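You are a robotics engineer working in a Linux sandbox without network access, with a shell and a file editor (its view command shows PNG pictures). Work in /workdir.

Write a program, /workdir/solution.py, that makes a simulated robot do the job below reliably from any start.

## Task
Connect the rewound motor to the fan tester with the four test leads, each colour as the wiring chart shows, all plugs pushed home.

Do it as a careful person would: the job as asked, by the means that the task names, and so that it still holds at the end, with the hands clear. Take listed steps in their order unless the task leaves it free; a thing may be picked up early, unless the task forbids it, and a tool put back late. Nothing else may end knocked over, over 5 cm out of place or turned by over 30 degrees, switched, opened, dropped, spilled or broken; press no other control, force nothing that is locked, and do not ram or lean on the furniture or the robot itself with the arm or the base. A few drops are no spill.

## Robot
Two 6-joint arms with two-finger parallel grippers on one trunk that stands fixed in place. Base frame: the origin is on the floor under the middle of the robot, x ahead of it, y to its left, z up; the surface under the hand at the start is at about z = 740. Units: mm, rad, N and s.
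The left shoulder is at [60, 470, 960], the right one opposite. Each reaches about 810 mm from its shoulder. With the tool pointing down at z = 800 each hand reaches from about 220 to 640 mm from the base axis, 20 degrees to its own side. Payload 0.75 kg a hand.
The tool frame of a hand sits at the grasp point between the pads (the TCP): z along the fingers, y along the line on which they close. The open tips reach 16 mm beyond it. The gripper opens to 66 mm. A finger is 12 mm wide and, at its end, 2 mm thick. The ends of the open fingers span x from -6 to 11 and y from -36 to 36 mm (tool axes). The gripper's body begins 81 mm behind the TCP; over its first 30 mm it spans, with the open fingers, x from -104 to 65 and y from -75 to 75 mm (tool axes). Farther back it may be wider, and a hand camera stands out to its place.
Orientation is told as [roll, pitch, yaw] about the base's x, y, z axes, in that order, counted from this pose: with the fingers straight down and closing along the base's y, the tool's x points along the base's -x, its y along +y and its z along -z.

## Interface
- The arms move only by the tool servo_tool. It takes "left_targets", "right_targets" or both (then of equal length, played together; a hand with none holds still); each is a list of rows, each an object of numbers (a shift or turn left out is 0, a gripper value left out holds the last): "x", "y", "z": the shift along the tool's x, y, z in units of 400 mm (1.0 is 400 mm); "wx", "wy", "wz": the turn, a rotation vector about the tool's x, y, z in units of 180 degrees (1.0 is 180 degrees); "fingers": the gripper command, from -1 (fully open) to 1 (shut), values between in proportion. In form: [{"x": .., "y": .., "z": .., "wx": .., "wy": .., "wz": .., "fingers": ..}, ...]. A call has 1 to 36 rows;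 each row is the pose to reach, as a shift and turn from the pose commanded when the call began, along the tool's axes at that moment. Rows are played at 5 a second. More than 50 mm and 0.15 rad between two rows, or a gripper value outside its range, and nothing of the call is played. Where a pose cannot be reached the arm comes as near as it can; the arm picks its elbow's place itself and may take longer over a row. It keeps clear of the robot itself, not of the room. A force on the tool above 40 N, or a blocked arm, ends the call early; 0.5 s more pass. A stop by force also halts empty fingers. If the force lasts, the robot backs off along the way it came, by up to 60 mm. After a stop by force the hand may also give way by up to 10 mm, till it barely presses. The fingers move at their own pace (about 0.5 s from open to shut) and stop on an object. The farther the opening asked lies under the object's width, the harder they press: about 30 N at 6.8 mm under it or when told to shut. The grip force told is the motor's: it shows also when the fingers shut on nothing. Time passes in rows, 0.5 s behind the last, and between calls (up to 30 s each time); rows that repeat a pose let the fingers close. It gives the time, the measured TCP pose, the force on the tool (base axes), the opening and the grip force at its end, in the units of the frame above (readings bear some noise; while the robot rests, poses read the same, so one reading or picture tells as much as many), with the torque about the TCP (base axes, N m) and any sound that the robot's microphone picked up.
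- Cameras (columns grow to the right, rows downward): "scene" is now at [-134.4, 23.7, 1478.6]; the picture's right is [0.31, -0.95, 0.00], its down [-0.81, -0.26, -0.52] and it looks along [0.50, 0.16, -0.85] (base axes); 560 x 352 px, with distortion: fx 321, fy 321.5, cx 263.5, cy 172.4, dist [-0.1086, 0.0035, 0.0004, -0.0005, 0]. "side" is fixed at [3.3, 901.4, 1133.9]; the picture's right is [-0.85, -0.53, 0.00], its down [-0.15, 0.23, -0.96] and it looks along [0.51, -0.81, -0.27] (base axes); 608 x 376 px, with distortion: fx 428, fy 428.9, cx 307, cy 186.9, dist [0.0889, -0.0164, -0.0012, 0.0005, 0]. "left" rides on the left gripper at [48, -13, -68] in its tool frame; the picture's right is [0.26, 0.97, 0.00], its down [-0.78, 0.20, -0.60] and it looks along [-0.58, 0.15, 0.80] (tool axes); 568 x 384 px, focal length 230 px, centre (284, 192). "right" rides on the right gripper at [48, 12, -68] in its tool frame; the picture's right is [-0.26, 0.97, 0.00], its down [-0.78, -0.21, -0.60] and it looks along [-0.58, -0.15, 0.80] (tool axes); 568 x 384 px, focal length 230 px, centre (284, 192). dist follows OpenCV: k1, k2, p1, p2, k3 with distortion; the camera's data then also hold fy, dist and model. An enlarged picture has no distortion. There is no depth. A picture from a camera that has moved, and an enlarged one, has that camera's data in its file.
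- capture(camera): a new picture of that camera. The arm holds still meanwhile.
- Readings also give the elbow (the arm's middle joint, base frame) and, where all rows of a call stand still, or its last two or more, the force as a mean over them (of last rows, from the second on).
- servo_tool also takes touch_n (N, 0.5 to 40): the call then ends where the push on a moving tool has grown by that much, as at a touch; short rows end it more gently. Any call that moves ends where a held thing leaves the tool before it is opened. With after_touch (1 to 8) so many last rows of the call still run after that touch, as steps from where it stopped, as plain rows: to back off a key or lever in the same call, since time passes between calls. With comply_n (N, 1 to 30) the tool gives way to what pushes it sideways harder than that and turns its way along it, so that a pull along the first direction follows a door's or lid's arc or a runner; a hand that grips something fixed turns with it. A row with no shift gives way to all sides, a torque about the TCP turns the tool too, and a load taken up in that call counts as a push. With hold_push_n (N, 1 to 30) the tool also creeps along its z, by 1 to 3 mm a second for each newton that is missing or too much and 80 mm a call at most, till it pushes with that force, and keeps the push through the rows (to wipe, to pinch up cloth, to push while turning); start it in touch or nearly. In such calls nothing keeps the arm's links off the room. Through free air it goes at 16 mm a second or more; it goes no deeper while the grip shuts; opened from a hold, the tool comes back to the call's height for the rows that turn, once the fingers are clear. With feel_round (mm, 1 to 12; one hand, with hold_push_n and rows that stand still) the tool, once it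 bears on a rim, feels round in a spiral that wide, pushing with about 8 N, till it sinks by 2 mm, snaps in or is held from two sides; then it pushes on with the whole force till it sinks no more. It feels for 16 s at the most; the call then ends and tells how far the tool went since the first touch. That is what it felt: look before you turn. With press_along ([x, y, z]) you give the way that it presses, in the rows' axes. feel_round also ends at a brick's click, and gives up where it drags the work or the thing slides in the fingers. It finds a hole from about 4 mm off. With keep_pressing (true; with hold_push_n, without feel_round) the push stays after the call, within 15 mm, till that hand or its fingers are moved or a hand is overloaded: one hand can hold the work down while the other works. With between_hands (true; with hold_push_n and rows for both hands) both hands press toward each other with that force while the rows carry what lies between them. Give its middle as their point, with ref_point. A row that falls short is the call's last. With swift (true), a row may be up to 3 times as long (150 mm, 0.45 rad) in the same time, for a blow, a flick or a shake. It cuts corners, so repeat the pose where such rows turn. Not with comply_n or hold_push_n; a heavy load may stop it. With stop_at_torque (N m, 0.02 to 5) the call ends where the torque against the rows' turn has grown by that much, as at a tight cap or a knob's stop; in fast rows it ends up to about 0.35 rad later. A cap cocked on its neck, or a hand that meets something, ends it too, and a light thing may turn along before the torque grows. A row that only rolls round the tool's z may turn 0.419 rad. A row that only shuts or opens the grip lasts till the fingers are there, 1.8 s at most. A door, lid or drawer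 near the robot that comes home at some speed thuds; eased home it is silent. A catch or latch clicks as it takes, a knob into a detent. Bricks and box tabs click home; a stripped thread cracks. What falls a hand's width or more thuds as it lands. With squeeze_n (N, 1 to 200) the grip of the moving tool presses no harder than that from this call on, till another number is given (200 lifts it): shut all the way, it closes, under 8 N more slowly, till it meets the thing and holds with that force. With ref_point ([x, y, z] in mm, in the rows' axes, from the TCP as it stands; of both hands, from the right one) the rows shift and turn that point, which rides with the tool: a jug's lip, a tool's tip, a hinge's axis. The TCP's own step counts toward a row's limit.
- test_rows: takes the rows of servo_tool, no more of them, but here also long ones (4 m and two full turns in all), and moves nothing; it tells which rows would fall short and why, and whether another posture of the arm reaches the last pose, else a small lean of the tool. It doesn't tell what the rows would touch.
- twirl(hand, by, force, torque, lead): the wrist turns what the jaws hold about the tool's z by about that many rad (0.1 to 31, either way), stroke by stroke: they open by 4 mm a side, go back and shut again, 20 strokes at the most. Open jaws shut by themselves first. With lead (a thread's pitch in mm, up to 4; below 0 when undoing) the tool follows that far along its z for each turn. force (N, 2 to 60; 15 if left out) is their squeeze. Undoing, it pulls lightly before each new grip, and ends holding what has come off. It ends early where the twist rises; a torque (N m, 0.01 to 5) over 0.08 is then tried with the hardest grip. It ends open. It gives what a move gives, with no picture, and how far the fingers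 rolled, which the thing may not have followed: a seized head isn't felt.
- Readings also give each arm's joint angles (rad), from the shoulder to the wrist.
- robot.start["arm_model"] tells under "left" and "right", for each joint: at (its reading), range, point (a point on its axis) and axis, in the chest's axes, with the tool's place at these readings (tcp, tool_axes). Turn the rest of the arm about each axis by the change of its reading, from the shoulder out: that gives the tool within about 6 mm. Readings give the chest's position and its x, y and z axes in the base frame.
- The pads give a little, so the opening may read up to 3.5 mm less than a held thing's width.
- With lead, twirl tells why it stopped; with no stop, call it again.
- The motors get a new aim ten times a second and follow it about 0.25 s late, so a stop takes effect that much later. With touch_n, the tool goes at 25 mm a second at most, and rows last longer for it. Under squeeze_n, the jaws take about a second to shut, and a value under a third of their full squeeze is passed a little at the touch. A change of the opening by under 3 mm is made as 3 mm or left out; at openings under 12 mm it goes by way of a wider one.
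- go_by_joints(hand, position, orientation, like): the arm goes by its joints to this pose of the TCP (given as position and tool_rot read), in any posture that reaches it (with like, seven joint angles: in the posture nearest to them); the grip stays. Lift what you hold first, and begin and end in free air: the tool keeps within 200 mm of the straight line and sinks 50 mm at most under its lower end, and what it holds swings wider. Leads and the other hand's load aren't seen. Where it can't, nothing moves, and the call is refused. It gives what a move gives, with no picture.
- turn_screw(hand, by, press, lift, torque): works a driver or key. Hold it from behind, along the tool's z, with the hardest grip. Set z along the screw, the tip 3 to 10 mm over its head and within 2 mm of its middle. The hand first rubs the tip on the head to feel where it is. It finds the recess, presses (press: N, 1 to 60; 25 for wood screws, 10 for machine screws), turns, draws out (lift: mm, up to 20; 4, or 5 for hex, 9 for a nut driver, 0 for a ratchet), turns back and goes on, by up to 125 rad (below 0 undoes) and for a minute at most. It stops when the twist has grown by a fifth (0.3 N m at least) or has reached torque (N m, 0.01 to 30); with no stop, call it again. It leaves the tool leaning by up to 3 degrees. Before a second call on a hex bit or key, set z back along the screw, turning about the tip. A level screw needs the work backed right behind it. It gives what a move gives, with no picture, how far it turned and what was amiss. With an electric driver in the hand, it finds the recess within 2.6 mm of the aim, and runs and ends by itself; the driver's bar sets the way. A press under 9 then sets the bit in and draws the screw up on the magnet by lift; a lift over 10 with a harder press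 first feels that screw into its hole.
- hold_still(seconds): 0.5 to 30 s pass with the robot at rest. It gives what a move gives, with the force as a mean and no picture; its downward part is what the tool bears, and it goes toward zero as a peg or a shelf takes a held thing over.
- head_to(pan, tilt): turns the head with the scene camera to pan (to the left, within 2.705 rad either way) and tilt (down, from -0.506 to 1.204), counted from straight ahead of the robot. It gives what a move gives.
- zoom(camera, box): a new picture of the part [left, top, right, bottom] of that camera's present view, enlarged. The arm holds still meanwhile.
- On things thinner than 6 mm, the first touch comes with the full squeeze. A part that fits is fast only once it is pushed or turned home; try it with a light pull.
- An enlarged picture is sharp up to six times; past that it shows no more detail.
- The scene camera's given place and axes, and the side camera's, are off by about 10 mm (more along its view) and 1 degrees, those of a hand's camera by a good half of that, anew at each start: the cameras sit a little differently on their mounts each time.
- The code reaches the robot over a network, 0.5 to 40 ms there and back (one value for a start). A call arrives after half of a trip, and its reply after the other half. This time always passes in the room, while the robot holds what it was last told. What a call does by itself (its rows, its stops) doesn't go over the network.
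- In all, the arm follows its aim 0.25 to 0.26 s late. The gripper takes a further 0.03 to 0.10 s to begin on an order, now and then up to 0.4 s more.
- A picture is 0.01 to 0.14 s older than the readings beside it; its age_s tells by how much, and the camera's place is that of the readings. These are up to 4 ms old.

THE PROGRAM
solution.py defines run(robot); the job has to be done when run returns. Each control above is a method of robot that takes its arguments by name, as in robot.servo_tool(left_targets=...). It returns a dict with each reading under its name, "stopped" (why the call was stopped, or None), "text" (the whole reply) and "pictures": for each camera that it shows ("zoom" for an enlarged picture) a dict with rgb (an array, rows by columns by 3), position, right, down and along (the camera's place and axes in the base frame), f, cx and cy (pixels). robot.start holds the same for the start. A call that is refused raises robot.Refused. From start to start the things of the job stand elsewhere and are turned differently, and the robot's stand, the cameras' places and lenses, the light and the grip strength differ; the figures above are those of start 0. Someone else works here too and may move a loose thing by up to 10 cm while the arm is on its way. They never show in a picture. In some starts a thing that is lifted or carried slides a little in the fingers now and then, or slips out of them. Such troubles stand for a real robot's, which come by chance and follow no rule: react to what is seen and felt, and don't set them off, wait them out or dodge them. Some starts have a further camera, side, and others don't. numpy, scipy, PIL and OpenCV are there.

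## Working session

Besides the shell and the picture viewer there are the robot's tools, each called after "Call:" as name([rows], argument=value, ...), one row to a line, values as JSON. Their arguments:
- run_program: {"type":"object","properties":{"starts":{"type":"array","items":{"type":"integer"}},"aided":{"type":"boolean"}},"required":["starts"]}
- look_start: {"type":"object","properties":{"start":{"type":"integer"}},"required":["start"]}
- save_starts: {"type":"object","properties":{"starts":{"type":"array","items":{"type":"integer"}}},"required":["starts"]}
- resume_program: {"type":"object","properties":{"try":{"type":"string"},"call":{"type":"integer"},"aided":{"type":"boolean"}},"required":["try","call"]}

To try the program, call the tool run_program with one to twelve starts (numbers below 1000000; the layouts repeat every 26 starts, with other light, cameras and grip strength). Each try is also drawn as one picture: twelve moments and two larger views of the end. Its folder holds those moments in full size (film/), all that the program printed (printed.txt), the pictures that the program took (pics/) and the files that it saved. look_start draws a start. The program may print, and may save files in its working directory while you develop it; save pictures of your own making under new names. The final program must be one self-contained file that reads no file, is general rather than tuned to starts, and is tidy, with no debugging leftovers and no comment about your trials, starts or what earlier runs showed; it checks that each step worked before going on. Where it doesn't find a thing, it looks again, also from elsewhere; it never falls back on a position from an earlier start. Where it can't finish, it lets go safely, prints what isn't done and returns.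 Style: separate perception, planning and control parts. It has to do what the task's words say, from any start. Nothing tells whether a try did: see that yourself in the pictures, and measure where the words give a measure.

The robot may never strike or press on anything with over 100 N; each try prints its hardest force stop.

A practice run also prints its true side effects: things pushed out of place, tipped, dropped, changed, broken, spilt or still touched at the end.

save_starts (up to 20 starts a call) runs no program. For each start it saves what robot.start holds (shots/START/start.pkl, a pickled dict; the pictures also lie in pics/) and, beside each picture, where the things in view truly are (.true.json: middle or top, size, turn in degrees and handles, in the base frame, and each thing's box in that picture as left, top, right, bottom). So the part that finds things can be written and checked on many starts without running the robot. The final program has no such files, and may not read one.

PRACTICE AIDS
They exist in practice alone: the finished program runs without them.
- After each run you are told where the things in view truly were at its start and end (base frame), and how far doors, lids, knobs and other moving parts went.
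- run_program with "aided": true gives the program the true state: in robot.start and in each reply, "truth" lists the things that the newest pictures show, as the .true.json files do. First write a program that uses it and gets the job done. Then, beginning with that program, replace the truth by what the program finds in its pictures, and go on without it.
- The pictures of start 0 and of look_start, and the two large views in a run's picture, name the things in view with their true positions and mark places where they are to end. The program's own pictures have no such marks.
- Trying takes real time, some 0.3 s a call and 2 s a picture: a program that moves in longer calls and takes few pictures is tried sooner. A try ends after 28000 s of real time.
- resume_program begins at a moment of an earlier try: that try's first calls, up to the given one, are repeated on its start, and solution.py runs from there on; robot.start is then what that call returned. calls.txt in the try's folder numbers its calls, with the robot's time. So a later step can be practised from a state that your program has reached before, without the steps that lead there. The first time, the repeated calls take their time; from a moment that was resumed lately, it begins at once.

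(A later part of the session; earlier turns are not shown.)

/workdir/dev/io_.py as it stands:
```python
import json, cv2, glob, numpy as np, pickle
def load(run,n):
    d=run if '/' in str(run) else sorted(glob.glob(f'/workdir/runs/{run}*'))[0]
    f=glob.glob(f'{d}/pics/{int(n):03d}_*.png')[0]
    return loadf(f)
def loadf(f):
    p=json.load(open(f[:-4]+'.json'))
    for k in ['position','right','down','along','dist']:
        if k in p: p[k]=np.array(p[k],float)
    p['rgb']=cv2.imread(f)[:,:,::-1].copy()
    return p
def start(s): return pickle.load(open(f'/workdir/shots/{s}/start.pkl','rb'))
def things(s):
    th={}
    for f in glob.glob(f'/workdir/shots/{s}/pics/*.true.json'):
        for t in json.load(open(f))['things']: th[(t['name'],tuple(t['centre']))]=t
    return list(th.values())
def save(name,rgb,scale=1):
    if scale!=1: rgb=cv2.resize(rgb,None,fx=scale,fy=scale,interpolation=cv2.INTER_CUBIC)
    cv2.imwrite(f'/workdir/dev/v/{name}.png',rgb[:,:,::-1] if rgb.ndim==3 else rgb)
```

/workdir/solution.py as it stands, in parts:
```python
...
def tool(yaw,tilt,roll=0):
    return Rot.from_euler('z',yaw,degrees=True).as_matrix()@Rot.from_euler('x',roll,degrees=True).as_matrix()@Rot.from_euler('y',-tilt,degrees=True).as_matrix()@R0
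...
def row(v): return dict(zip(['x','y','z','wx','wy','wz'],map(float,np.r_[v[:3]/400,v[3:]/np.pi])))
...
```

```bash
mkdir -p /workdir/dev/src; cd /workdir/dev/src; cat > a_head.py <<'EOF'
"""Connect the rewound motor to the fan tester with the four test leads.

The head camera finds the two socket panels and the plugs and reads the wiring chart. Each plug
is then taken from the bench by a tilted hand, lined up with its socket by that hand's camera,
pushed home and checked. Units: mm, rad, N. Poses are in the base frame unless told otherwise.
"""
import itertools
from dataclasses import dataclass, field

import cv2
import numpy as np
from scipy import ndimage
from scipy.spatial.transform import Rotation

# =================================================================================================
# Geometry and the shapes of things
# =================================================================================================

DEG = np.pi / 180
BENCH_Z = 740.0
SIDES = ("left", "right")
COLOURS = ("black", "blue", "yellow", "red")

# A plug's frame: origin in the middle of its square body, x toward the pin, z up.
BODY_LENGTH, BODY_WIDTH, PIN_LENGTH, SLEEVE_LENGTH = 30.0, 13.0, 14.0, 10.0
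PIN_TIP = BODY_LENGTH / 2 + PIN_LENGTH
PLUG_Z = BENCH_Z + BODY_WIDTH / 2

# A panel's frame: origin on its face amid the sockets, x into the panel, y to the left, z up.
SOCKET_Y = np.array([69.0, 23.0, -23.0, -69.0])
SOCKET_Z = BENCH_Z + 45.0
RING_RADIUS, HOLE_RADIUS = 10.5, 2.4

FINGER_END = 16.0
TOOL_DOWN = np.diag([-1.0, 1.0, -1.0])


def unit(vector):
    vector = np.asarray(vector, float)
    return vector / np.maximum(np.linalg.norm(vector, axis=-1, keepdims=True), 1e-9)


def wrapped(angle):
    return (angle + np.pi) % (2 * np.pi) - np.pi


def ramp(value, low, high):
    return np.clip((value - low) / (high - low), 0.0, 1.0)


def grid(*axes):
    """All combinations of the axes' values, one to a row."""
    return np.stack(np.meshgrid(*axes, indexing="ij"), -1).reshape(-1, len(axes)).astype(float)


def turn(axes, *angles):
    """The rotation by these angles about the named axes, each carried along by those before."""
    return Rotation.from_euler(axes.upper(), angles if len(angles) > 1 else angles[0]).as_matrix()


class Pose:
    """A rigid placement. pose @ pose chains two of them, pose @ points carries points."""

    def __init__(self, position=(0, 0, 0), axes=None):
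        self.position = np.array(position, float)
        self.axes = np.eye(3) if axes is None else np.array(axes, float)

    def __matmul__(self, other):
        if isinstance(other, Pose):
            return Pose(self @ other.position, self.axes @ other.axes)
        return np.asarray(other, float) @ self.axes.T + self.position

    @property
    def inverse(self):
        return Pose(-self.position @ self.axes, self.axes.T)

    @property
    def heading(self):
        return np.arctan2(self.axes[1, 0], self.axes[0, 0])

    def shifted(self, shift):
        """This pose, moved along the axes that it is given in."""
        return Pose(self.position + shift, self.axes)

    def stepped(self, step):
        """This pose, moved by a shift and a rotation vector in its own axes."""
        return self @ Pose(step[:3], Rotation.from_rotvec(step[3:]).as_matrix())

    def step_to(self, other):
        gap = self.inverse @ other
        return np.r_[gap.position, Rotation.from_matrix(gap.axes).as_rotvec()]


def level_pose(x, y, z, heading):
    return Pose((x, y, z), turn("z", heading))


def finger_corners(sign, opening, length=60.0):
    """Corners of one finger in the tool frame: of its end first, then of a cut this far behind."""
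    corners = []
    for back in (0.0, length):
        inner, outer = opening / 2 + 0.09 * back, opening / 2 + 1.4 + 0.442 * back
        near, far = 5.06 + 0.217 * back, -5.06 - 0.316 * back
        corners += [(x, sign * y, FINGER_END - back)
                    for x, y in ((near, inner), (far, inner), (far, outer), (near, outer))]
    return np.array(corners)


def rounded_body(radius=1.5):
    """Points on the eight rounded corners of a plug's body."""
    half = np.array([BODY_LENGTH, BODY_WIDTH, BODY_WIDTH]) / 2 - radius
    octant = unit(grid(*[range(4)] * 3)[1:]) * radius + half
    return (grid(*[(-1, 1)] * 3)[:, None] * octant).reshape(-1, 3)


def turned_part(*cuts):
    """Points on circles about the x axis, each given as (x, radius)."""
    angle = np.linspace(0, 2 * np.pi, 24, endpoint=False)
    return np.array([(x, r * np.cos(a), r * np.sin(a)) for x, r in cuts for a in angle])


PLUG_BODY = rounded_body()
PLUG_PIN = turned_part((BODY_LENGTH / 2, 2.0), (PIN_TIP - 2, 2.0), (PIN_TIP, 0.5))
PLUG_SLEEVE = turned_part((-BODY_LENGTH / 2, 4.2), (-BODY_LENGTH / 2 - SLEEVE_LENGTH, 3.0))

EOF
cat > b_view.py <<'EOF'

# =================================================================================================
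# Perception: pictures and outline fitting
# =================================================================================================

class View:
    """A picture with its camera's pose (x right, y down, z along the view)."""

    def __init__(self, picture, camera=None, tool=None, opening=None):
        self.rgb = np.asarray(picture["rgb"], np.float32)
        axes = np.stack([picture["right"], picture["down"], picture["along"]], 1)
        self.camera = camera or Pose(picture["position"], Rotation.from_matrix(axes).as_matrix())
        self.focal = np.array([picture["f"], picture.get("fy") or picture["f"]])
        self.centre = np.array([picture["cx"], picture["cy"]]) - 0.5
        self.bulge = 0.0 if picture.get("dist") is None else picture["dist"][0]
        self.size = np.array(self.rgb.shape[1::-1])
        self.tool = tool
        self.clear = np.ones(self.rgb.shape[:2], np.float32)
        if opening is not None:
            for sign in (1, -1):
                self.hide(tool @ finger_corners(sign, opening, 72.0), 0.3)

    def project(self, points):
        local = self.camera.inverse @ points
        flat = local[..., :2] / np.maximum(local[..., 2:], 1.0)
        if self.bulge:
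            flat = flat * (1 + self.bulge * np.minimum((flat ** 2).sum(-1, keepdims=True), 2.0))
        return flat * self.focal + self.centre

    def rays(self, pixels):
        flat = (np.asarray(pixels, float) - self.centre) / self.focal
        return np.concatenate([flat, np.ones_like(flat[..., :1])], -1) @ self.camera.axes.T

    def on_plane(self, pixels, plane, axis):
        """Where the pixels' rays meet the plane across this axis of a pose, in that pose's frame."""
        origin, rays = plane.inverse @ self.camera.position, self.rays(pixels) @ plane.axes
        return origin - rays * (origin[axis] / rays[..., axis:axis + 1])

    def scale_at(self, point):
        """Pixels to a millimetre at this point."""
        return self.focal[0] / max((self.camera.inverse @ point)[2], 1.0)

    def silhouette(self, points, margin=0.0):
        """Mask of the convex shape spanned by the points, grown by a margin in mm."""
        mask = np.zeros(self.clear.shape, np.uint8)
        hull = np.round(cv2.convexHull(self.project(points).astype(np.float32)) * 8).astype(np.int32)
        cv2.fillConvexPoly(mask, hull, 1, shift=3)
        if margin:
            width = 2 * round(margin * self.scale_at(points.mean(0))) + 1
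            cv2.polylines(mask, [hull], True, 1, min(width, 99), shift=3)
        return mask.astype(np.float32)

    def hide(self, points, margin):
        """Mark what the convex shape covers as not to be relied on."""
        self.clear *= 1 - self.silhouette(points, margin)

    def warp(self, image, points):
        """The image at a two-dimensional array of points; 0 outside the picture."""
        return sample(image, self.project(points))


def sample(image, pixels):
    """The image between its pixels, at an array of places of any shape; 0 outside."""
    places = np.asarray(pixels, np.float32).reshape(-1, 2)
    count = len(places)
    places = np.pad(places, ((0, -count % 512), (0, 0))).reshape(-1, 512, 2)
    if not count:
        return np.zeros(np.shape(pixels)[:-1] + image.shape[2:], np.float32)
    values = cv2.remap(image, np.clip(places, -1e4, 1e4), None, cv2.INTER_LINEAR)
    return values.reshape((-1,) + image.shape[2:])[:count].reshape(np.shape(pixels)[:-1] + image.shape[2:])


def blurred(image, sigma):
    return cv2.GaussianBlur(image, (0, 0), sigma)


@dataclass
class Edges:
    """Points of a model's outline in one view; the image falls off along their normals."""
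    view: View
    image: np.ndarray
    points: np.ndarray
    normals: np.ndarray
    least_step: float


def outline_normals(view, pose, points, tangents, outward):
    """Unit normals, in the picture, of an outline with these tangents and outward directions."""
    here = view.project(pose @ points)
    along = unit(view.project(pose @ (points + 0.01 * tangents)) - here)
    normals = along[:, ::-1] * (1, -1)
    side = ((view.project(pose @ (points + 0.01 * outward)) - here) * normals).sum(1)
    return normals * np.sign(side)[:, None]


def convex_outline(view, pose, cloud, spacing):
    """Evenly spread points of a convex shape's outline, with their normals in the picture."""
    pixels = view.project(pose @ cloud)
    order = cv2.convexHull(pixels.astype(np.float32), returnPoints=False)[:, 0]
    order = np.r_[order, order[0]]
    sides = np.diff(pixels[order], axis=0)
    run = np.r_[0, np.cumsum(np.linalg.norm(sides, axis=1))]
    at = np.arange(0, run[-1], max(spacing * view.scale_at(pose.position), 1.5))
    points = np.stack([np.interp(at, run, cloud[order, axis]) for axis in range(3)], 1)
    normals = unit(sides[np.searchsorted(run, at, "right") - 1])[:, ::-1] * (1, -1)
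    side = ((view.project(pose @ points) - pixels.mean(0)) * normals).sum(1)
    return points, normals * np.sign(side)[:, None]


def search_edges(edges, pose, reach):
    """For each outline point the sharpest fall of the image within reach (mm) along its normal.

    Returns the pixels found, whether each point can be seen, and whether it showed an edge.
    """
    view = edges.view
    half = max(2.5, reach * view.scale_at(pose @ edges.points.mean(0)))
    offsets = np.arange(-np.ceil(half) - 2, np.ceil(half) + 2.1, 0.5)
    start = view.project(pose @ edges.points)
    lines = start[:, None] + offsets[:, None] * edges.normals[:, None]
    across = edges.normals[:, None, ::-1] * (1, -1)
    profile = sum(sample(edges.image, lines + k * across) for k in (-1, 0, 1)) / 3
    usable = ndimage.minimum_filter1d(sample(view.clear, lines), 7, axis=1) > 0.9
    fall = -ndimage.gaussian_filter1d(profile, 1.8, axis=1, order=1, mode="nearest") * 6
    fall = np.where(usable, fall, 0.0)
    best = (fall * (1 - 0.3 * (offsets / half) ** 2))[:, 3:-3].argmax(1) + 3
    rows = np.arange(len(best))
    before, peak, after = (fall[rows, best + k] for k in (-1, 0, 1))
    between = np.clip((before - after) / np.minimum(2 * (before - 2 * peak + after), -1e-9), -1, 1)
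    found = start + (offsets[best] + 0.5 * between)[:, None] * edges.normals
    good = (peak > edges.least_step) & usable[rows, best - 1] & usable[rows, best + 1]
    return found, usable[:, len(offsets) // 2], good


@dataclass
class Fit:
    """A fitted pose, the share of the visible outline that agrees with it, and how much did."""
    pose: Pose
    share: float
    count: int


def fit_outline(outline, guess, spread, reaches, prior=None, tolerance=0.35):
    """Move a model till its outline lies on the pictures' edges.

    outline(pose) gives a list of Edges. spread is the doubt (mm, rad) in the prior pose along its
    own axes. The search narrows through the reaches (mm); tolerance (mm) is what counts as agreeing.
    """
    pose, prior, stiffness = guess, prior or guess, 1 / np.asarray(spread, float)
    visible, agreeing = 0, 0
    for reach in reaches:
        matches, visible = [], 0
        for edges in outline(pose):
            if len(edges.points):
                found, seen, good = search_edges(edges, pose, reach)
                visible += (seen | good).sum()
                scale = edges.view.scale_at(pose @ edges.points.mean(0))
                matches.append((edges.view, edges.points[good], found[good], edges.normals[good] / scale))
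        if sum(len(match[1]) for match in matches) < 6:
            return Fit(pose, 0.0, 0)

        def misses(trial):
            return np.concatenate([((view.project(trial @ points) - found) * normals).sum(1)
                                   for view, points, found, normals in matches])

        for narrowing in (1.0, 0.5, 0.25, 0.15):
            miss = misses(pose)
            slopes = np.stack([misses(pose.stepped(s)) - miss for s in np.eye(6) * 1e-4], 1) / 1e-4
            width = max(reach * narrowing, 0.4 * tolerance)
            weight = 1 / (1 + (miss / width) ** 2) / (width + tolerance)
            step = np.linalg.lstsq(np.r_[slopes * weight[:, None], np.diag(stiffness)],
                                   np.r_[-miss * weight, pose.step_to(prior) * stiffness], rcond=None)[0]
            pose = pose.stepped(step)
        agreeing = int((np.abs(misses(pose)) < tolerance).sum())
    return Fit(pose, agreeing / max(visible, 1), agreeing)


def calibrate_hand_camera(picture, tool, opening):
    """The hand camera's true pose in the tool frame, from the outline of the open fingers."""
    view = View(picture)
    stated = tool.inverse @ view.camera
    darkness = -blurred(view.rgb.max(2), 0.7)
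    points, tangents, outward = [], [], []
    for sign in (1, -1):
        corners = finger_corners(sign, opening, 1.0)
        for first, second, length, count, out in ((3, 7, 32, 14, (1, sign, 0)), (1, 5, 50, 14, (-1, 0, 0)),
                                                  (0, 1, 1, 6, (0, 0, 1))):
            run = (corners[second] - corners[first]) * length
            points += [corners[first] + run * part for part in np.linspace(0.12, 0.9, count)]
            tangents += [unit(run)] * count
            outward += [out] * count
    points, tangents, outward = np.array(points), np.array(tangents), np.array(outward, float)

    def outline(pose):
        return [Edges(view, darkness, points, outline_normals(view, pose, points, tangents, outward), 10.0)]

    fit = fit_outline(outline, tool, (6, 6, 6, 0.012, 0.012, 0.012), (12, 8, 4, 2, 1, 1), tolerance=0.2)
    return fit.pose.inverse @ tool @ stated, fit.share

EOF
cat > c_plug.py <<'EOF'

# =================================================================================================
# Perception: plugs
# =================================================================================================

def wood_colour(view):
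    """The bench top's colour in this view, by which all other colours are judged."""
    rgb = view.rgb[::3, ::3][view.clear[::3, ::3] > 0] + 4
    warm, cool = np.log(rgb[:, 0] / rgb[:, 1]), np.log(rgb[:, 2] / rgb[:, 1])
    woody = (warm > 0.08) & (warm < 0.55) & (cool < -0.08) & (cool > -0.6) & (rgb[:, 1] > 45)
    return np.median(rgb[woody], 0) if woody.sum() > 200 else np.array([140.0, 108.0, 82.0])


class Tints:
    """Redness, blueness and lightness of a view's pixels, counted from the wood's."""

    def __init__(self, view):
        logs = np.log(blurred(view.rgb, 0.8) + 4) - np.log(wood_colour(view)).astype(np.float32)
        self.red, self.blue, self.light = logs[..., 0] - logs[..., 1], logs[..., 2] - logs[..., 1], logs[..., 1]

    def mask(self, colour):
        """From 0 to 1: how surely each pixel has this colour."""
        red, blue, light = self.red, self.blue, self.light
        if colour == "red":
            return ramp(red, 0.3, 0.6)
        if colour == "yellow":
            return ramp(-blue, 0.3, 0.6) * ramp(-red, -0.45, -0.25) * ramp(light, -0.9, -0.6)
        if colour == "blue":
            return ramp(blue, 0.4, 0.65) * ramp(-red, 0.25, 0.45)
        return ramp(blue - red, 0.05, 0.2) * ramp(-light, 0.2, 0.55) * ramp(red - blue, -1.1, -0.8)

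    def relief(self, colour):
        """An image that stands higher on this colour than on wood."""
        if colour == "black":
            return 1.5 * (self.blue - self.red) - self.light
        return {"red": self.red, "yellow": -self.blue, "blue": 0.6 * (self.blue - self.red)}[colour]


def plug_match(view, mask, places, headings):
    """How well a plug lying at each of the places with each of the headings explains the mask."""
    sight = places.mean(0) - view.camera.position
    smear = sight[:2] / abs(sight[2]) * BODY_WIDTH / 2
    body = grid(np.linspace(-13, 13, 7), (-5, 0, 5))
    sleeve, pin = grid((-19, -22, -25), (0,)), grid((22, 26), (0,))
    cord = grid((-34, -42), np.arange(-9, 10, 3))
    scores = np.empty((len(places), len(headings)))
    for index, heading in enumerate(headings):
        axes = turn("z", heading)[:, :2]
        ahead, aside = np.abs(smear @ axes[:2]) + (BODY_LENGTH / 2 + 2.5, BODY_WIDTH / 2 + 2.5)
        border = np.r_[grid(np.linspace(-12, 12, 5), (-aside, aside)), grid((ahead,), (-5, 5))]

        def seen(pattern):
            return view.warp(mask, places[:, None] + pattern @ axes.T)

        tail = seen(cord).reshape(len(places), 2, -1).max(2).mean(1)
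        scores[:, index] = (seen(body).mean(1) - seen(border).mean(1)
                            + 0.15 * (seen(sleeve).mean(1) + tail) - 0.1 * seen(pin).mean(1))
    return scores


def find_plugs(view, colour, centre, extent):
    """Plugs of this colour on the bench within the extent about a centre, as (score, pose)."""
    mask = (Tints(view).mask(colour) * view.clear).astype(np.float32)
    xs, ys = (np.arange(c - e, c + e, 1.5) for c, e in zip(centre, extent))
    places = grid(xs, ys, (PLUG_Z,)).reshape(len(xs), len(ys), 3)
    top = view.warp(mask, places)
    blobs = blurred(top, 3.0) - blurred(top, 10.0)
    peaks = np.argwhere((blobs == ndimage.maximum_filter(blobs, 17)) & (blobs > 0.3))
    plugs = []
    for peak in sorted(map(tuple, peaks), key=lambda at: -blobs[at])[:10]:
        place, heading = places[peak], 0.0
        for shifts, turns in ((np.arange(-9, 10, 3.0), np.arange(0, 360, 12.0)),
                              (np.arange(-3, 3.1, 1.0), np.arange(-10, 11, 2.5))):
            near, headings = place + grid(shifts, shifts, (0,)), heading + turns * DEG
            scores = ndimage.uniform_filter1d(plug_match(view, mask, near, headings), 3, axis=1, mode="nearest")
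            at, angle = np.unravel_index(scores.argmax(), scores.shape)
            place, heading = near[at], headings[angle]
        plugs.append((scores.max(), level_pose(*place, wrapped(heading))))
    return best_apart(plugs, 0.7)


def best_apart(plugs, least_score):
    """The scored plugs that are good enough, best first, without repeats."""
    kept = []
    for score, pose in sorted(plugs, key=lambda plug: -plug[0]):
        if score > least_score and all(np.linalg.norm(pose.position - p.position) > 25 for _, p in kept):
            kept.append((score, pose))
    return kept


def fit_plug(view, colour, guess, spread, reaches):
    """Fit a plug's body and cable sleeve to a close view."""
    image = Tints(view).relief(colour).astype(np.float32)

    def outline(pose):
        edges = []
        cord = turned_part((-BODY_LENGTH / 2 - SLEEVE_LENGTH + 1, 3.0), (-45, 8.0))
        for part, others in ((PLUG_BODY, (PLUG_PIN, PLUG_SLEEVE, cord)), (PLUG_SLEEVE, (PLUG_BODY, cord))):
            points, normals = convex_outline(view, pose, part, 0.5)
            covered = sum(view.silhouette(pose @ other, 0.5) for other in others)
            free = sample(covered, view.project(pose @ points)) < 0.1
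            edges.append(Edges(view, image, points[free], normals[free], 0.08))
        return edges

    return fit_outline(outline, guess, spread, reaches)

EOF
cd ..; cat > build.sh <<'EOF'
#!/bin/bash
# build.sh [extra files...]: sol.py is the program alone; solution.py has the extras appended
cd /workdir/dev; cat src/[a-z]_*.py > sol.py; cat sol.py "$@" > ../solution.py
EOF
chmod +x build.sh; ./build.sh; cat > t1.py <<'EOF'
from io_ import *; from sol import *
import time
np.set_printoptions(precision=1,suppress=True,linewidth=200)
def toolpose(d,side): return Pose(d[side+'_position'],Rotation.from_euler('xyz',d[side+'_tool_rot']).as_matrix()@TOOL_DOWN)
if __name__=='__main__':
  A=[]
  for s in range(20):
    d=start(s)
    for side in SIDES:
        m,sh=calibrate_hand_camera(d['pictures'][side],toolpose(d,side),66.)
        st=toolpose(d,side).inverse@View(d['pictures'][side]).camera
        A.append(np.r_[m.position-st.position,Rotation.from_matrix(m.axes@st.axes.T).as_rotvec()/DEG,sh])
  A=np.array(A); print(A.mean(0),A.std(0),A[:,-1].min()); print(A[:4])
  for s in range(1,13):
    T=things(s); t0=time.time(); res={c:[] for c in COLOURS}
    for n in (4,5):
        v=View(load(f'/workdir/runs/005_start{s}',n))
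        for c in COLOURS: res[c]+=find_plugs(v,c,(410,80),(230,500))
    o=[]
    for c in COLOURS:
        for sc,p in best_apart(res[c],0.5):
            tr=[t for t in T if t['name']==c+' test plug']; t=min(tr,key=lambda t:np.linalg.norm(p.position-t['centre']))
            e=p.position-t['centre']
            o.append(f"{c[:3]}:{sc:.2f}({e[0]:.0f},{e[1]:.0f},{p.heading/DEG:.0f})")
    print(s,*o,f'{time.time()-t0:.1f}s')
EOF
python3 t1.py
```

```text
[-2.2 -0.4  0.4  0.  -0.5 -0.   0.9] [4.  3.1 4.5 0.3 0.1 0.3 0.1] 0.5441176470588235
[[ 1.5  0.5  2.3  0.8 -0.3 -0.4  1. ]
 [-4.3  3.   3.   0.2 -0.7 -0.1  0.9]
 [ 2.2 -2.3 -2.2  0.1 -0.6 -0.   0.9]
 [-1.5 -5.1  6.2  0.  -0.5  0.4  0.9]]
1 bla:1.28(-4,-22,84) bla:1.21(-4,-8,-91) bla:1.02(284,-248,-74) bla:1.01(-116,186,104) bla:1.00(270,-218,123) bla:0.98(258,-164,118) bla:0.84(-113,-261,-89) blu:1.28(-6,-19,93) blu:1.28(-8,-5,-82) yel:1.30(-6,-24,74) yel:1.30(-4,-7,-98) yel:0.80(-19,-55,-118) yel:0.76(38,154,70) yel:0.72(54,225,93) red:1.29(-6,-22,82) red:1.29(-6,-6,-89) 0.9s
2 bla:1.28(10,-13,82) bla:1.19(4,-6,-93) bla:1.02(236,-260,-94) bla:1.00(-143,123,84) bla:0.96(320,216,-20) bla:0.94(286,220,-86) bla:0.91(244,-194,82) bla:0.86(186,-325,-170) bla:0.85(-112,-331,-89) bla:0.74(-144,40,-82) bla:0.72(192,-120,98) blu:1.28(10,-12,91) blu:1.23(0,-8,-84) blu:0.77(181,-125,-178) yel:1.30(10,-11,93) yel:1.30(1,-6,-89) red:1.30(10,-10,86) red:1.29(-0,-6,-93) 0.9s
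3 bla:1.26(1,-2,96) bla:1.24(-3,8,-96) bla:1.23(210,-213,93) bla:1.21(135,235,-94) bla:0.96(-175,146,34) bla:0.80(-36,238,106) bla:0.75(-25,213,-72) bla:0.74(-180,-115,-84) bla:0.70(-264,-39,79) blu:1.27(-0,9,-93) blu:1.24(2,0,82) yel:1.30(4,0,82) yel:1.30(0,10,-93) yel:0.71(38,198,-91) red:1.30(2,-1,86) red:1.29(-1,10,-79) red:1.20(-110,251,82) 1.1s
4 bla:1.25(-4,7,-87) bla:1.23(-14,-6,89) bla:1.12(250,-150,-82) bla:1.02(239,-54,98) bla:0.99(240,-117,-70) bla:0.97(-178,209,41) bla:0.92(192,-262,-130) bla:0.85(165,-168,-158) bla:0.79(144,-258,170) bla:0.78(143,-212,77) bla:0.75(-174,43,98) bla:0.74(-150,16,-70) bla:0.71(-158,-34,-50) blu:1.22(-14,-6,98) blu:1.21(-8,8,-74) yel:1.26(-17,-10,79) yel:0.71(-10,5,-98) red:1.29(-18,-10,93) red:1.28(-6,6,-87) red:1.21(-180,100,-77) 0.8s
5 bla:1.29(294,-132,82) bla:1.25(-6,-8,-84) bla:1.09(291,-196,-93) bla:1.04(-116,296,91) bla:0.95(-143,-152,-89) bla:0.94(284,58,87) bla:0.92(300,-228,-79) bla:0.74(-116,237,-79) blu:1.28(-12,-20,93) blu:1.25(-8,-7,-82) blu:0.72(202,-232,175) yel:1.28(-10,-21,82) yel:1.22(-5,-6,-103) red:1.30(-6,-7,-86) red:1.29(-12,-17,87) 0.8s
6 bla:1.26(2,18,-98) bla:1.26(2,11,72) bla:1.23(99,-244,-106) bla:1.00(-288,159,2) bla:0.88(194,220,-67) bla:0.87(-293,42,93) bla:0.82(60,236,87) bla:0.80(114,-318,-163) bla:0.80(48,-142,84) bla:0.75(60,206,-98) bla:0.71(-206,-42,74) blu:1.27(4,10,77) blu:1.24(-1,20,-86) yel:1.30(3,10,77) yel:1.30(2,19,-98) yel:0.72(-6,-77,-84) red:1.29(2,10,94) red:1.29(-1,20,-91) red:1.14(-210,218,-92) red:0.99(-200,250,70) 0.8s
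7 bla:1.12(2,15,-82) bla:1.01(313,-193,-74) bla:1.00(258,282,173) bla:0.99(-13,283,91) bla:0.95(314,-126,106) bla:0.93(4,6,93) bla:0.85(-80,-173,-89) bla:0.81(319,284,10) bla:0.79(342,-120,29) blu:1.27(3,6,84) blu:1.27(2,12,-93) blu:0.84(198,-90,-178) yel:1.30(4,5,77) red:1.30(3,4,84) red:1.29(3,10,-38) 0.9s
8 bla:1.23(4,-12,84) bla:1.13(4,3,-91) bla:1.03(-104,254,96) bla:0.99(291,-152,98) bla:0.99(303,-176,-178) bla:0.97(280,-82,113) bla:0.81(234,-174,-163) bla:0.74(-103,187,-82) bla:0.73(-103,216,-84) blu:1.24(2,4,-108) blu:1.24(-1,-13,60) blu:0.80(161,-102,-173) yel:1.30(5,5,-88) yel:1.30(6,-13,84) red:1.29(2,2,-86) red:1.29(1,-16,87) 0.8s
9 bla:1.23(-2,12,-93) bla:1.20(-0,6,89) bla:1.03(270,-134,173) bla:1.00(260,-98,-74) bla:1.00(264,-30,86) bla:0.97(-96,355,24) bla:0.89(310,-134,-2) bla:0.87(-93,-105,-91) bla:0.74(-94,-62,96) blu:1.29(-2,6,98) blu:1.27(-4,14,-72) blu:0.79(198,-34,-178) yel:1.30(-0,12,-84) red:1.30(-2,6,87) red:1.30(-2,13,-93) 0.9s
10 bla:1.25(-8,6,79) bla:1.08(264,-110,-94) bla:1.04(-12,12,-93) bla:0.94(252,-42,118) bla:0.94(182,-178,-158) bla:0.93(275,-140,-139) bla:0.92(-144,241,91) bla:0.89(320,160,93) bla:0.84(324,96,-79) bla:0.78(165,-217,62) bla:0.70(-144,204,-82) blu:1.25(-7,6,98) blu:1.22(-14,9,-72) blu:0.74(183,-57,-173) yel:1.12(-8,4,89) yel:0.72(-16,10,-91) red:1.29(-9,4,89) red:1.29(-13,10,-91) 0.8s
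11 bla:1.27(8,17,79) bla:1.23(10,10,-93) bla:1.17(276,-49,88) bla:1.08(266,-118,-103) bla:1.03(-142,230,86) bla:0.92(206,-195,-158) bla:0.91(266,-157,-120) bla:0.84(216,29,70) bla:0.81(-101,-220,-88) bla:0.73(184,-236,62) blu:1.29(10,19,84) blu:1.28(11,12,-93) yel:1.29(5,18,89) yel:1.26(9,11,-88) red:1.30(8,10,-93) red:1.30(8,18,84) 0.7s
12 bla:1.27(-11,-16,-89) bla:1.23(-18,-8,89) bla:1.02(253,-145,-60) bla:1.01(-164,284,86) bla:0.95(268,-175,-173) bla:0.94(232,-78,118) bla:0.78(238,-105,96) bla:0.72(222,116,91) bla:0.71(-162,140,-70) blu:1.29(-16,-8,91) blu:1.29(-9,-14,-84) blu:0.72(163,-132,-173) yel:1.30(-20,-8,94) yel:1.30(-14,-15,-94) yel:0.73(-14,29,79) red:1.30(-19,-7,86) red:1.30(-13,-14,-89) 1.1s
```

```bash
cd /workdir; ls; ls dev dev/src runs; cat dev/build.sh; cat dev/src/a_head.py
```

```text
dev
pics
runs
shots
solution.py
start0
dev:
base.py
build.sh
col.py
fing.py
fing2.py
fing3.py
fing4.py
io_.py
mont.py
reach.py
sol.py
src
t1.py
v

dev/src:
a_head.py
b_view.py
c_plug.py

runs:
002_start0
003_start0
004_start0
005_start1
005_start10
005_start11
005_start12
005_start2
005_start3
005_start4
005_start5
005_start6
005_start7
005_start8
005_start9
006_start0
006_start7
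#!/bin/bash
# build.sh [extra files...]: sol.py is the program alone; solution.py has the extras appended
cd /workdir/dev; cat src/[a-z]_*.py > sol.py; cat sol.py "$@" > ../solution.py
"""Connect the rewound motor to the fan tester with the four test leads.

The head camera finds the two socket panels and the plugs and reads the wiring chart. Each plug
is then taken from the bench by a tilted hand, lined up with its socket by that hand's camera,
pushed home and checked. Units: mm, rad, N. Poses are in the base frame unless told otherwise.
"""
import itertools
from dataclasses import dataclass, field

import cv2
import numpy as np
from scipy import ndimage
from scipy.spatial.transform import Rotation

# =================================================================================================
# Geometry and the shapes of things
# =================================================================================================

DEG = np.pi / 180
BENCH_Z = 740.0
SIDES = ("left", "right")
COLOURS = ("black", "blue", "yellow", "red")

# A plug's frame: origin in the middle of its square body, x toward the pin, z up.
BODY_LENGTH, BODY_WIDTH, PIN_LENGTH, SLEEVE_LENGTH = 30.0, 13.0, 14.0, 10.0
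PIN_TIP = BODY_LENGTH / 2 + PIN_LENGTH
PLUG_Z = BENCH_Z + BODY_WIDTH / 2

# A panel's frame: origin on its face amid the sockets, x into the panel, y to the left, z up.
SOCKET_Y = np.array([69.0, 23.0, -23.0, -69.0])
SOCKET_Z = BENCH_Z + 45.0
RING_RADIUS, HOLE_RADIUS = 10.5, 2.4

FINGER_END = 16.0
TOOL_DOWN = np.diag([-1.0, 1.0, -1.0])


def unit(vector):
    vector = np.asarray(vector, float)
    return vector / np.maximum(np.linalg.norm(vector, axis=-1, keepdims=True), 1e-9)


def wrapped(angle):
    return (angle + np.pi) % (2 * np.pi) - np.pi


def ramp(value, low, high):
    return np.clip((value - low) / (high - low), 0.0, 1.0)


def grid(*axes):
    """All combinations of the axes' values, one to a row."""
    return np.stack(np.meshgrid(*axes, indexing="ij"), -1).reshape(-1, len(axes)).astype(float)


def turn(axes, *angles):
    """The rotation by these angles about the named axes, each carried along by those before."""
    return Rotation.from_euler(axes.upper(), angles if len(angles) > 1 else angles[0]).as_matrix()


class Pose:
    """A rigid placement. pose @ pose chains two of them, pose @ points carries points."""

    def __init__(self, position=(0, 0, 0), axes=None):
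        self.position = np.array(position, float)
        self.axes = np.eye(3) if axes is None else np.array(axes, float)

    def __matmul__(self, other):
        if isinstance(other, Pose):
            return Pose(self @ other.position, self.axes @ other.axes)
        return np.asarray(other, float) @ self.axes.T + self.position

    @property
    def inverse(self):
        return Pose(-self.position @ self.axes, self.axes.T)

    @property
    def heading(self):
        return np.arctan2(self.axes[1, 0], self.axes[0, 0])

    def shifted(self, shift):
        """This pose, moved along the axes that it is given in."""
        return Pose(self.position + shift, self.axes)

    def stepped(self, step):
        """This pose, moved by a shift and a rotation vector in its own axes."""
        return self @ Pose(step[:3], Rotation.from_rotvec(step[3:]).as_matrix())

    def step_to(self, other):
        gap = self.inverse @ other
        return np.r_[gap.position, Rotation.from_matrix(gap.axes).as_rotvec()]


def level_pose(x, y, z, heading):
    return Pose((x, y, z), turn("z", heading))


def finger_corners(sign, opening, length=60.0):
    """Corners of one finger in the tool frame: of its end first, then of a cut this far behind."""
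    corners = []
    for back in (0.0, length):
        inner, outer = opening / 2 + 0.09 * back, opening / 2 + 1.4 + 0.442 * back
        near, far = 5.06 + 0.217 * back, -5.06 - 0.316 * back
        corners += [(x, sign * y, FINGER_END - back)
                    for x, y in ((near, inner), (far, inner), (far, outer), (near, outer))]
    return np.array(corners)


def rounded_body(radius=1.5):
    """Points on the eight rounded corners of a plug's body."""
    half = np.array([BODY_LENGTH, BODY_WIDTH, BODY_WIDTH]) / 2 - radius
    octant = unit(grid(*[range(4)] * 3)[1:]) * radius + half
    return (grid(*[(-1, 1)] * 3)[:, None] * octant).reshape(-1, 3)


def turned_part(*cuts):
    """Points on circles about the x axis, each given as (x, radius)."""
    angle = np.linspace(0, 2 * np.pi, 24, endpoint=False)
    return np.array([(x, r * np.cos(a), r * np.sin(a)) for x, r in cuts for a in angle])


PLUG_BODY = rounded_body()
PLUG_PIN = turned_part((BODY_LENGTH / 2, 2.0), (PIN_TIP - 2, 2.0), (PIN_TIP, 0.5))
PLUG_SLEEVE = turned_part((-BODY_LENGTH / 2, 4.2), (-BODY_LENGTH / 2 - SLEEVE_LENGTH, 3.0))
```

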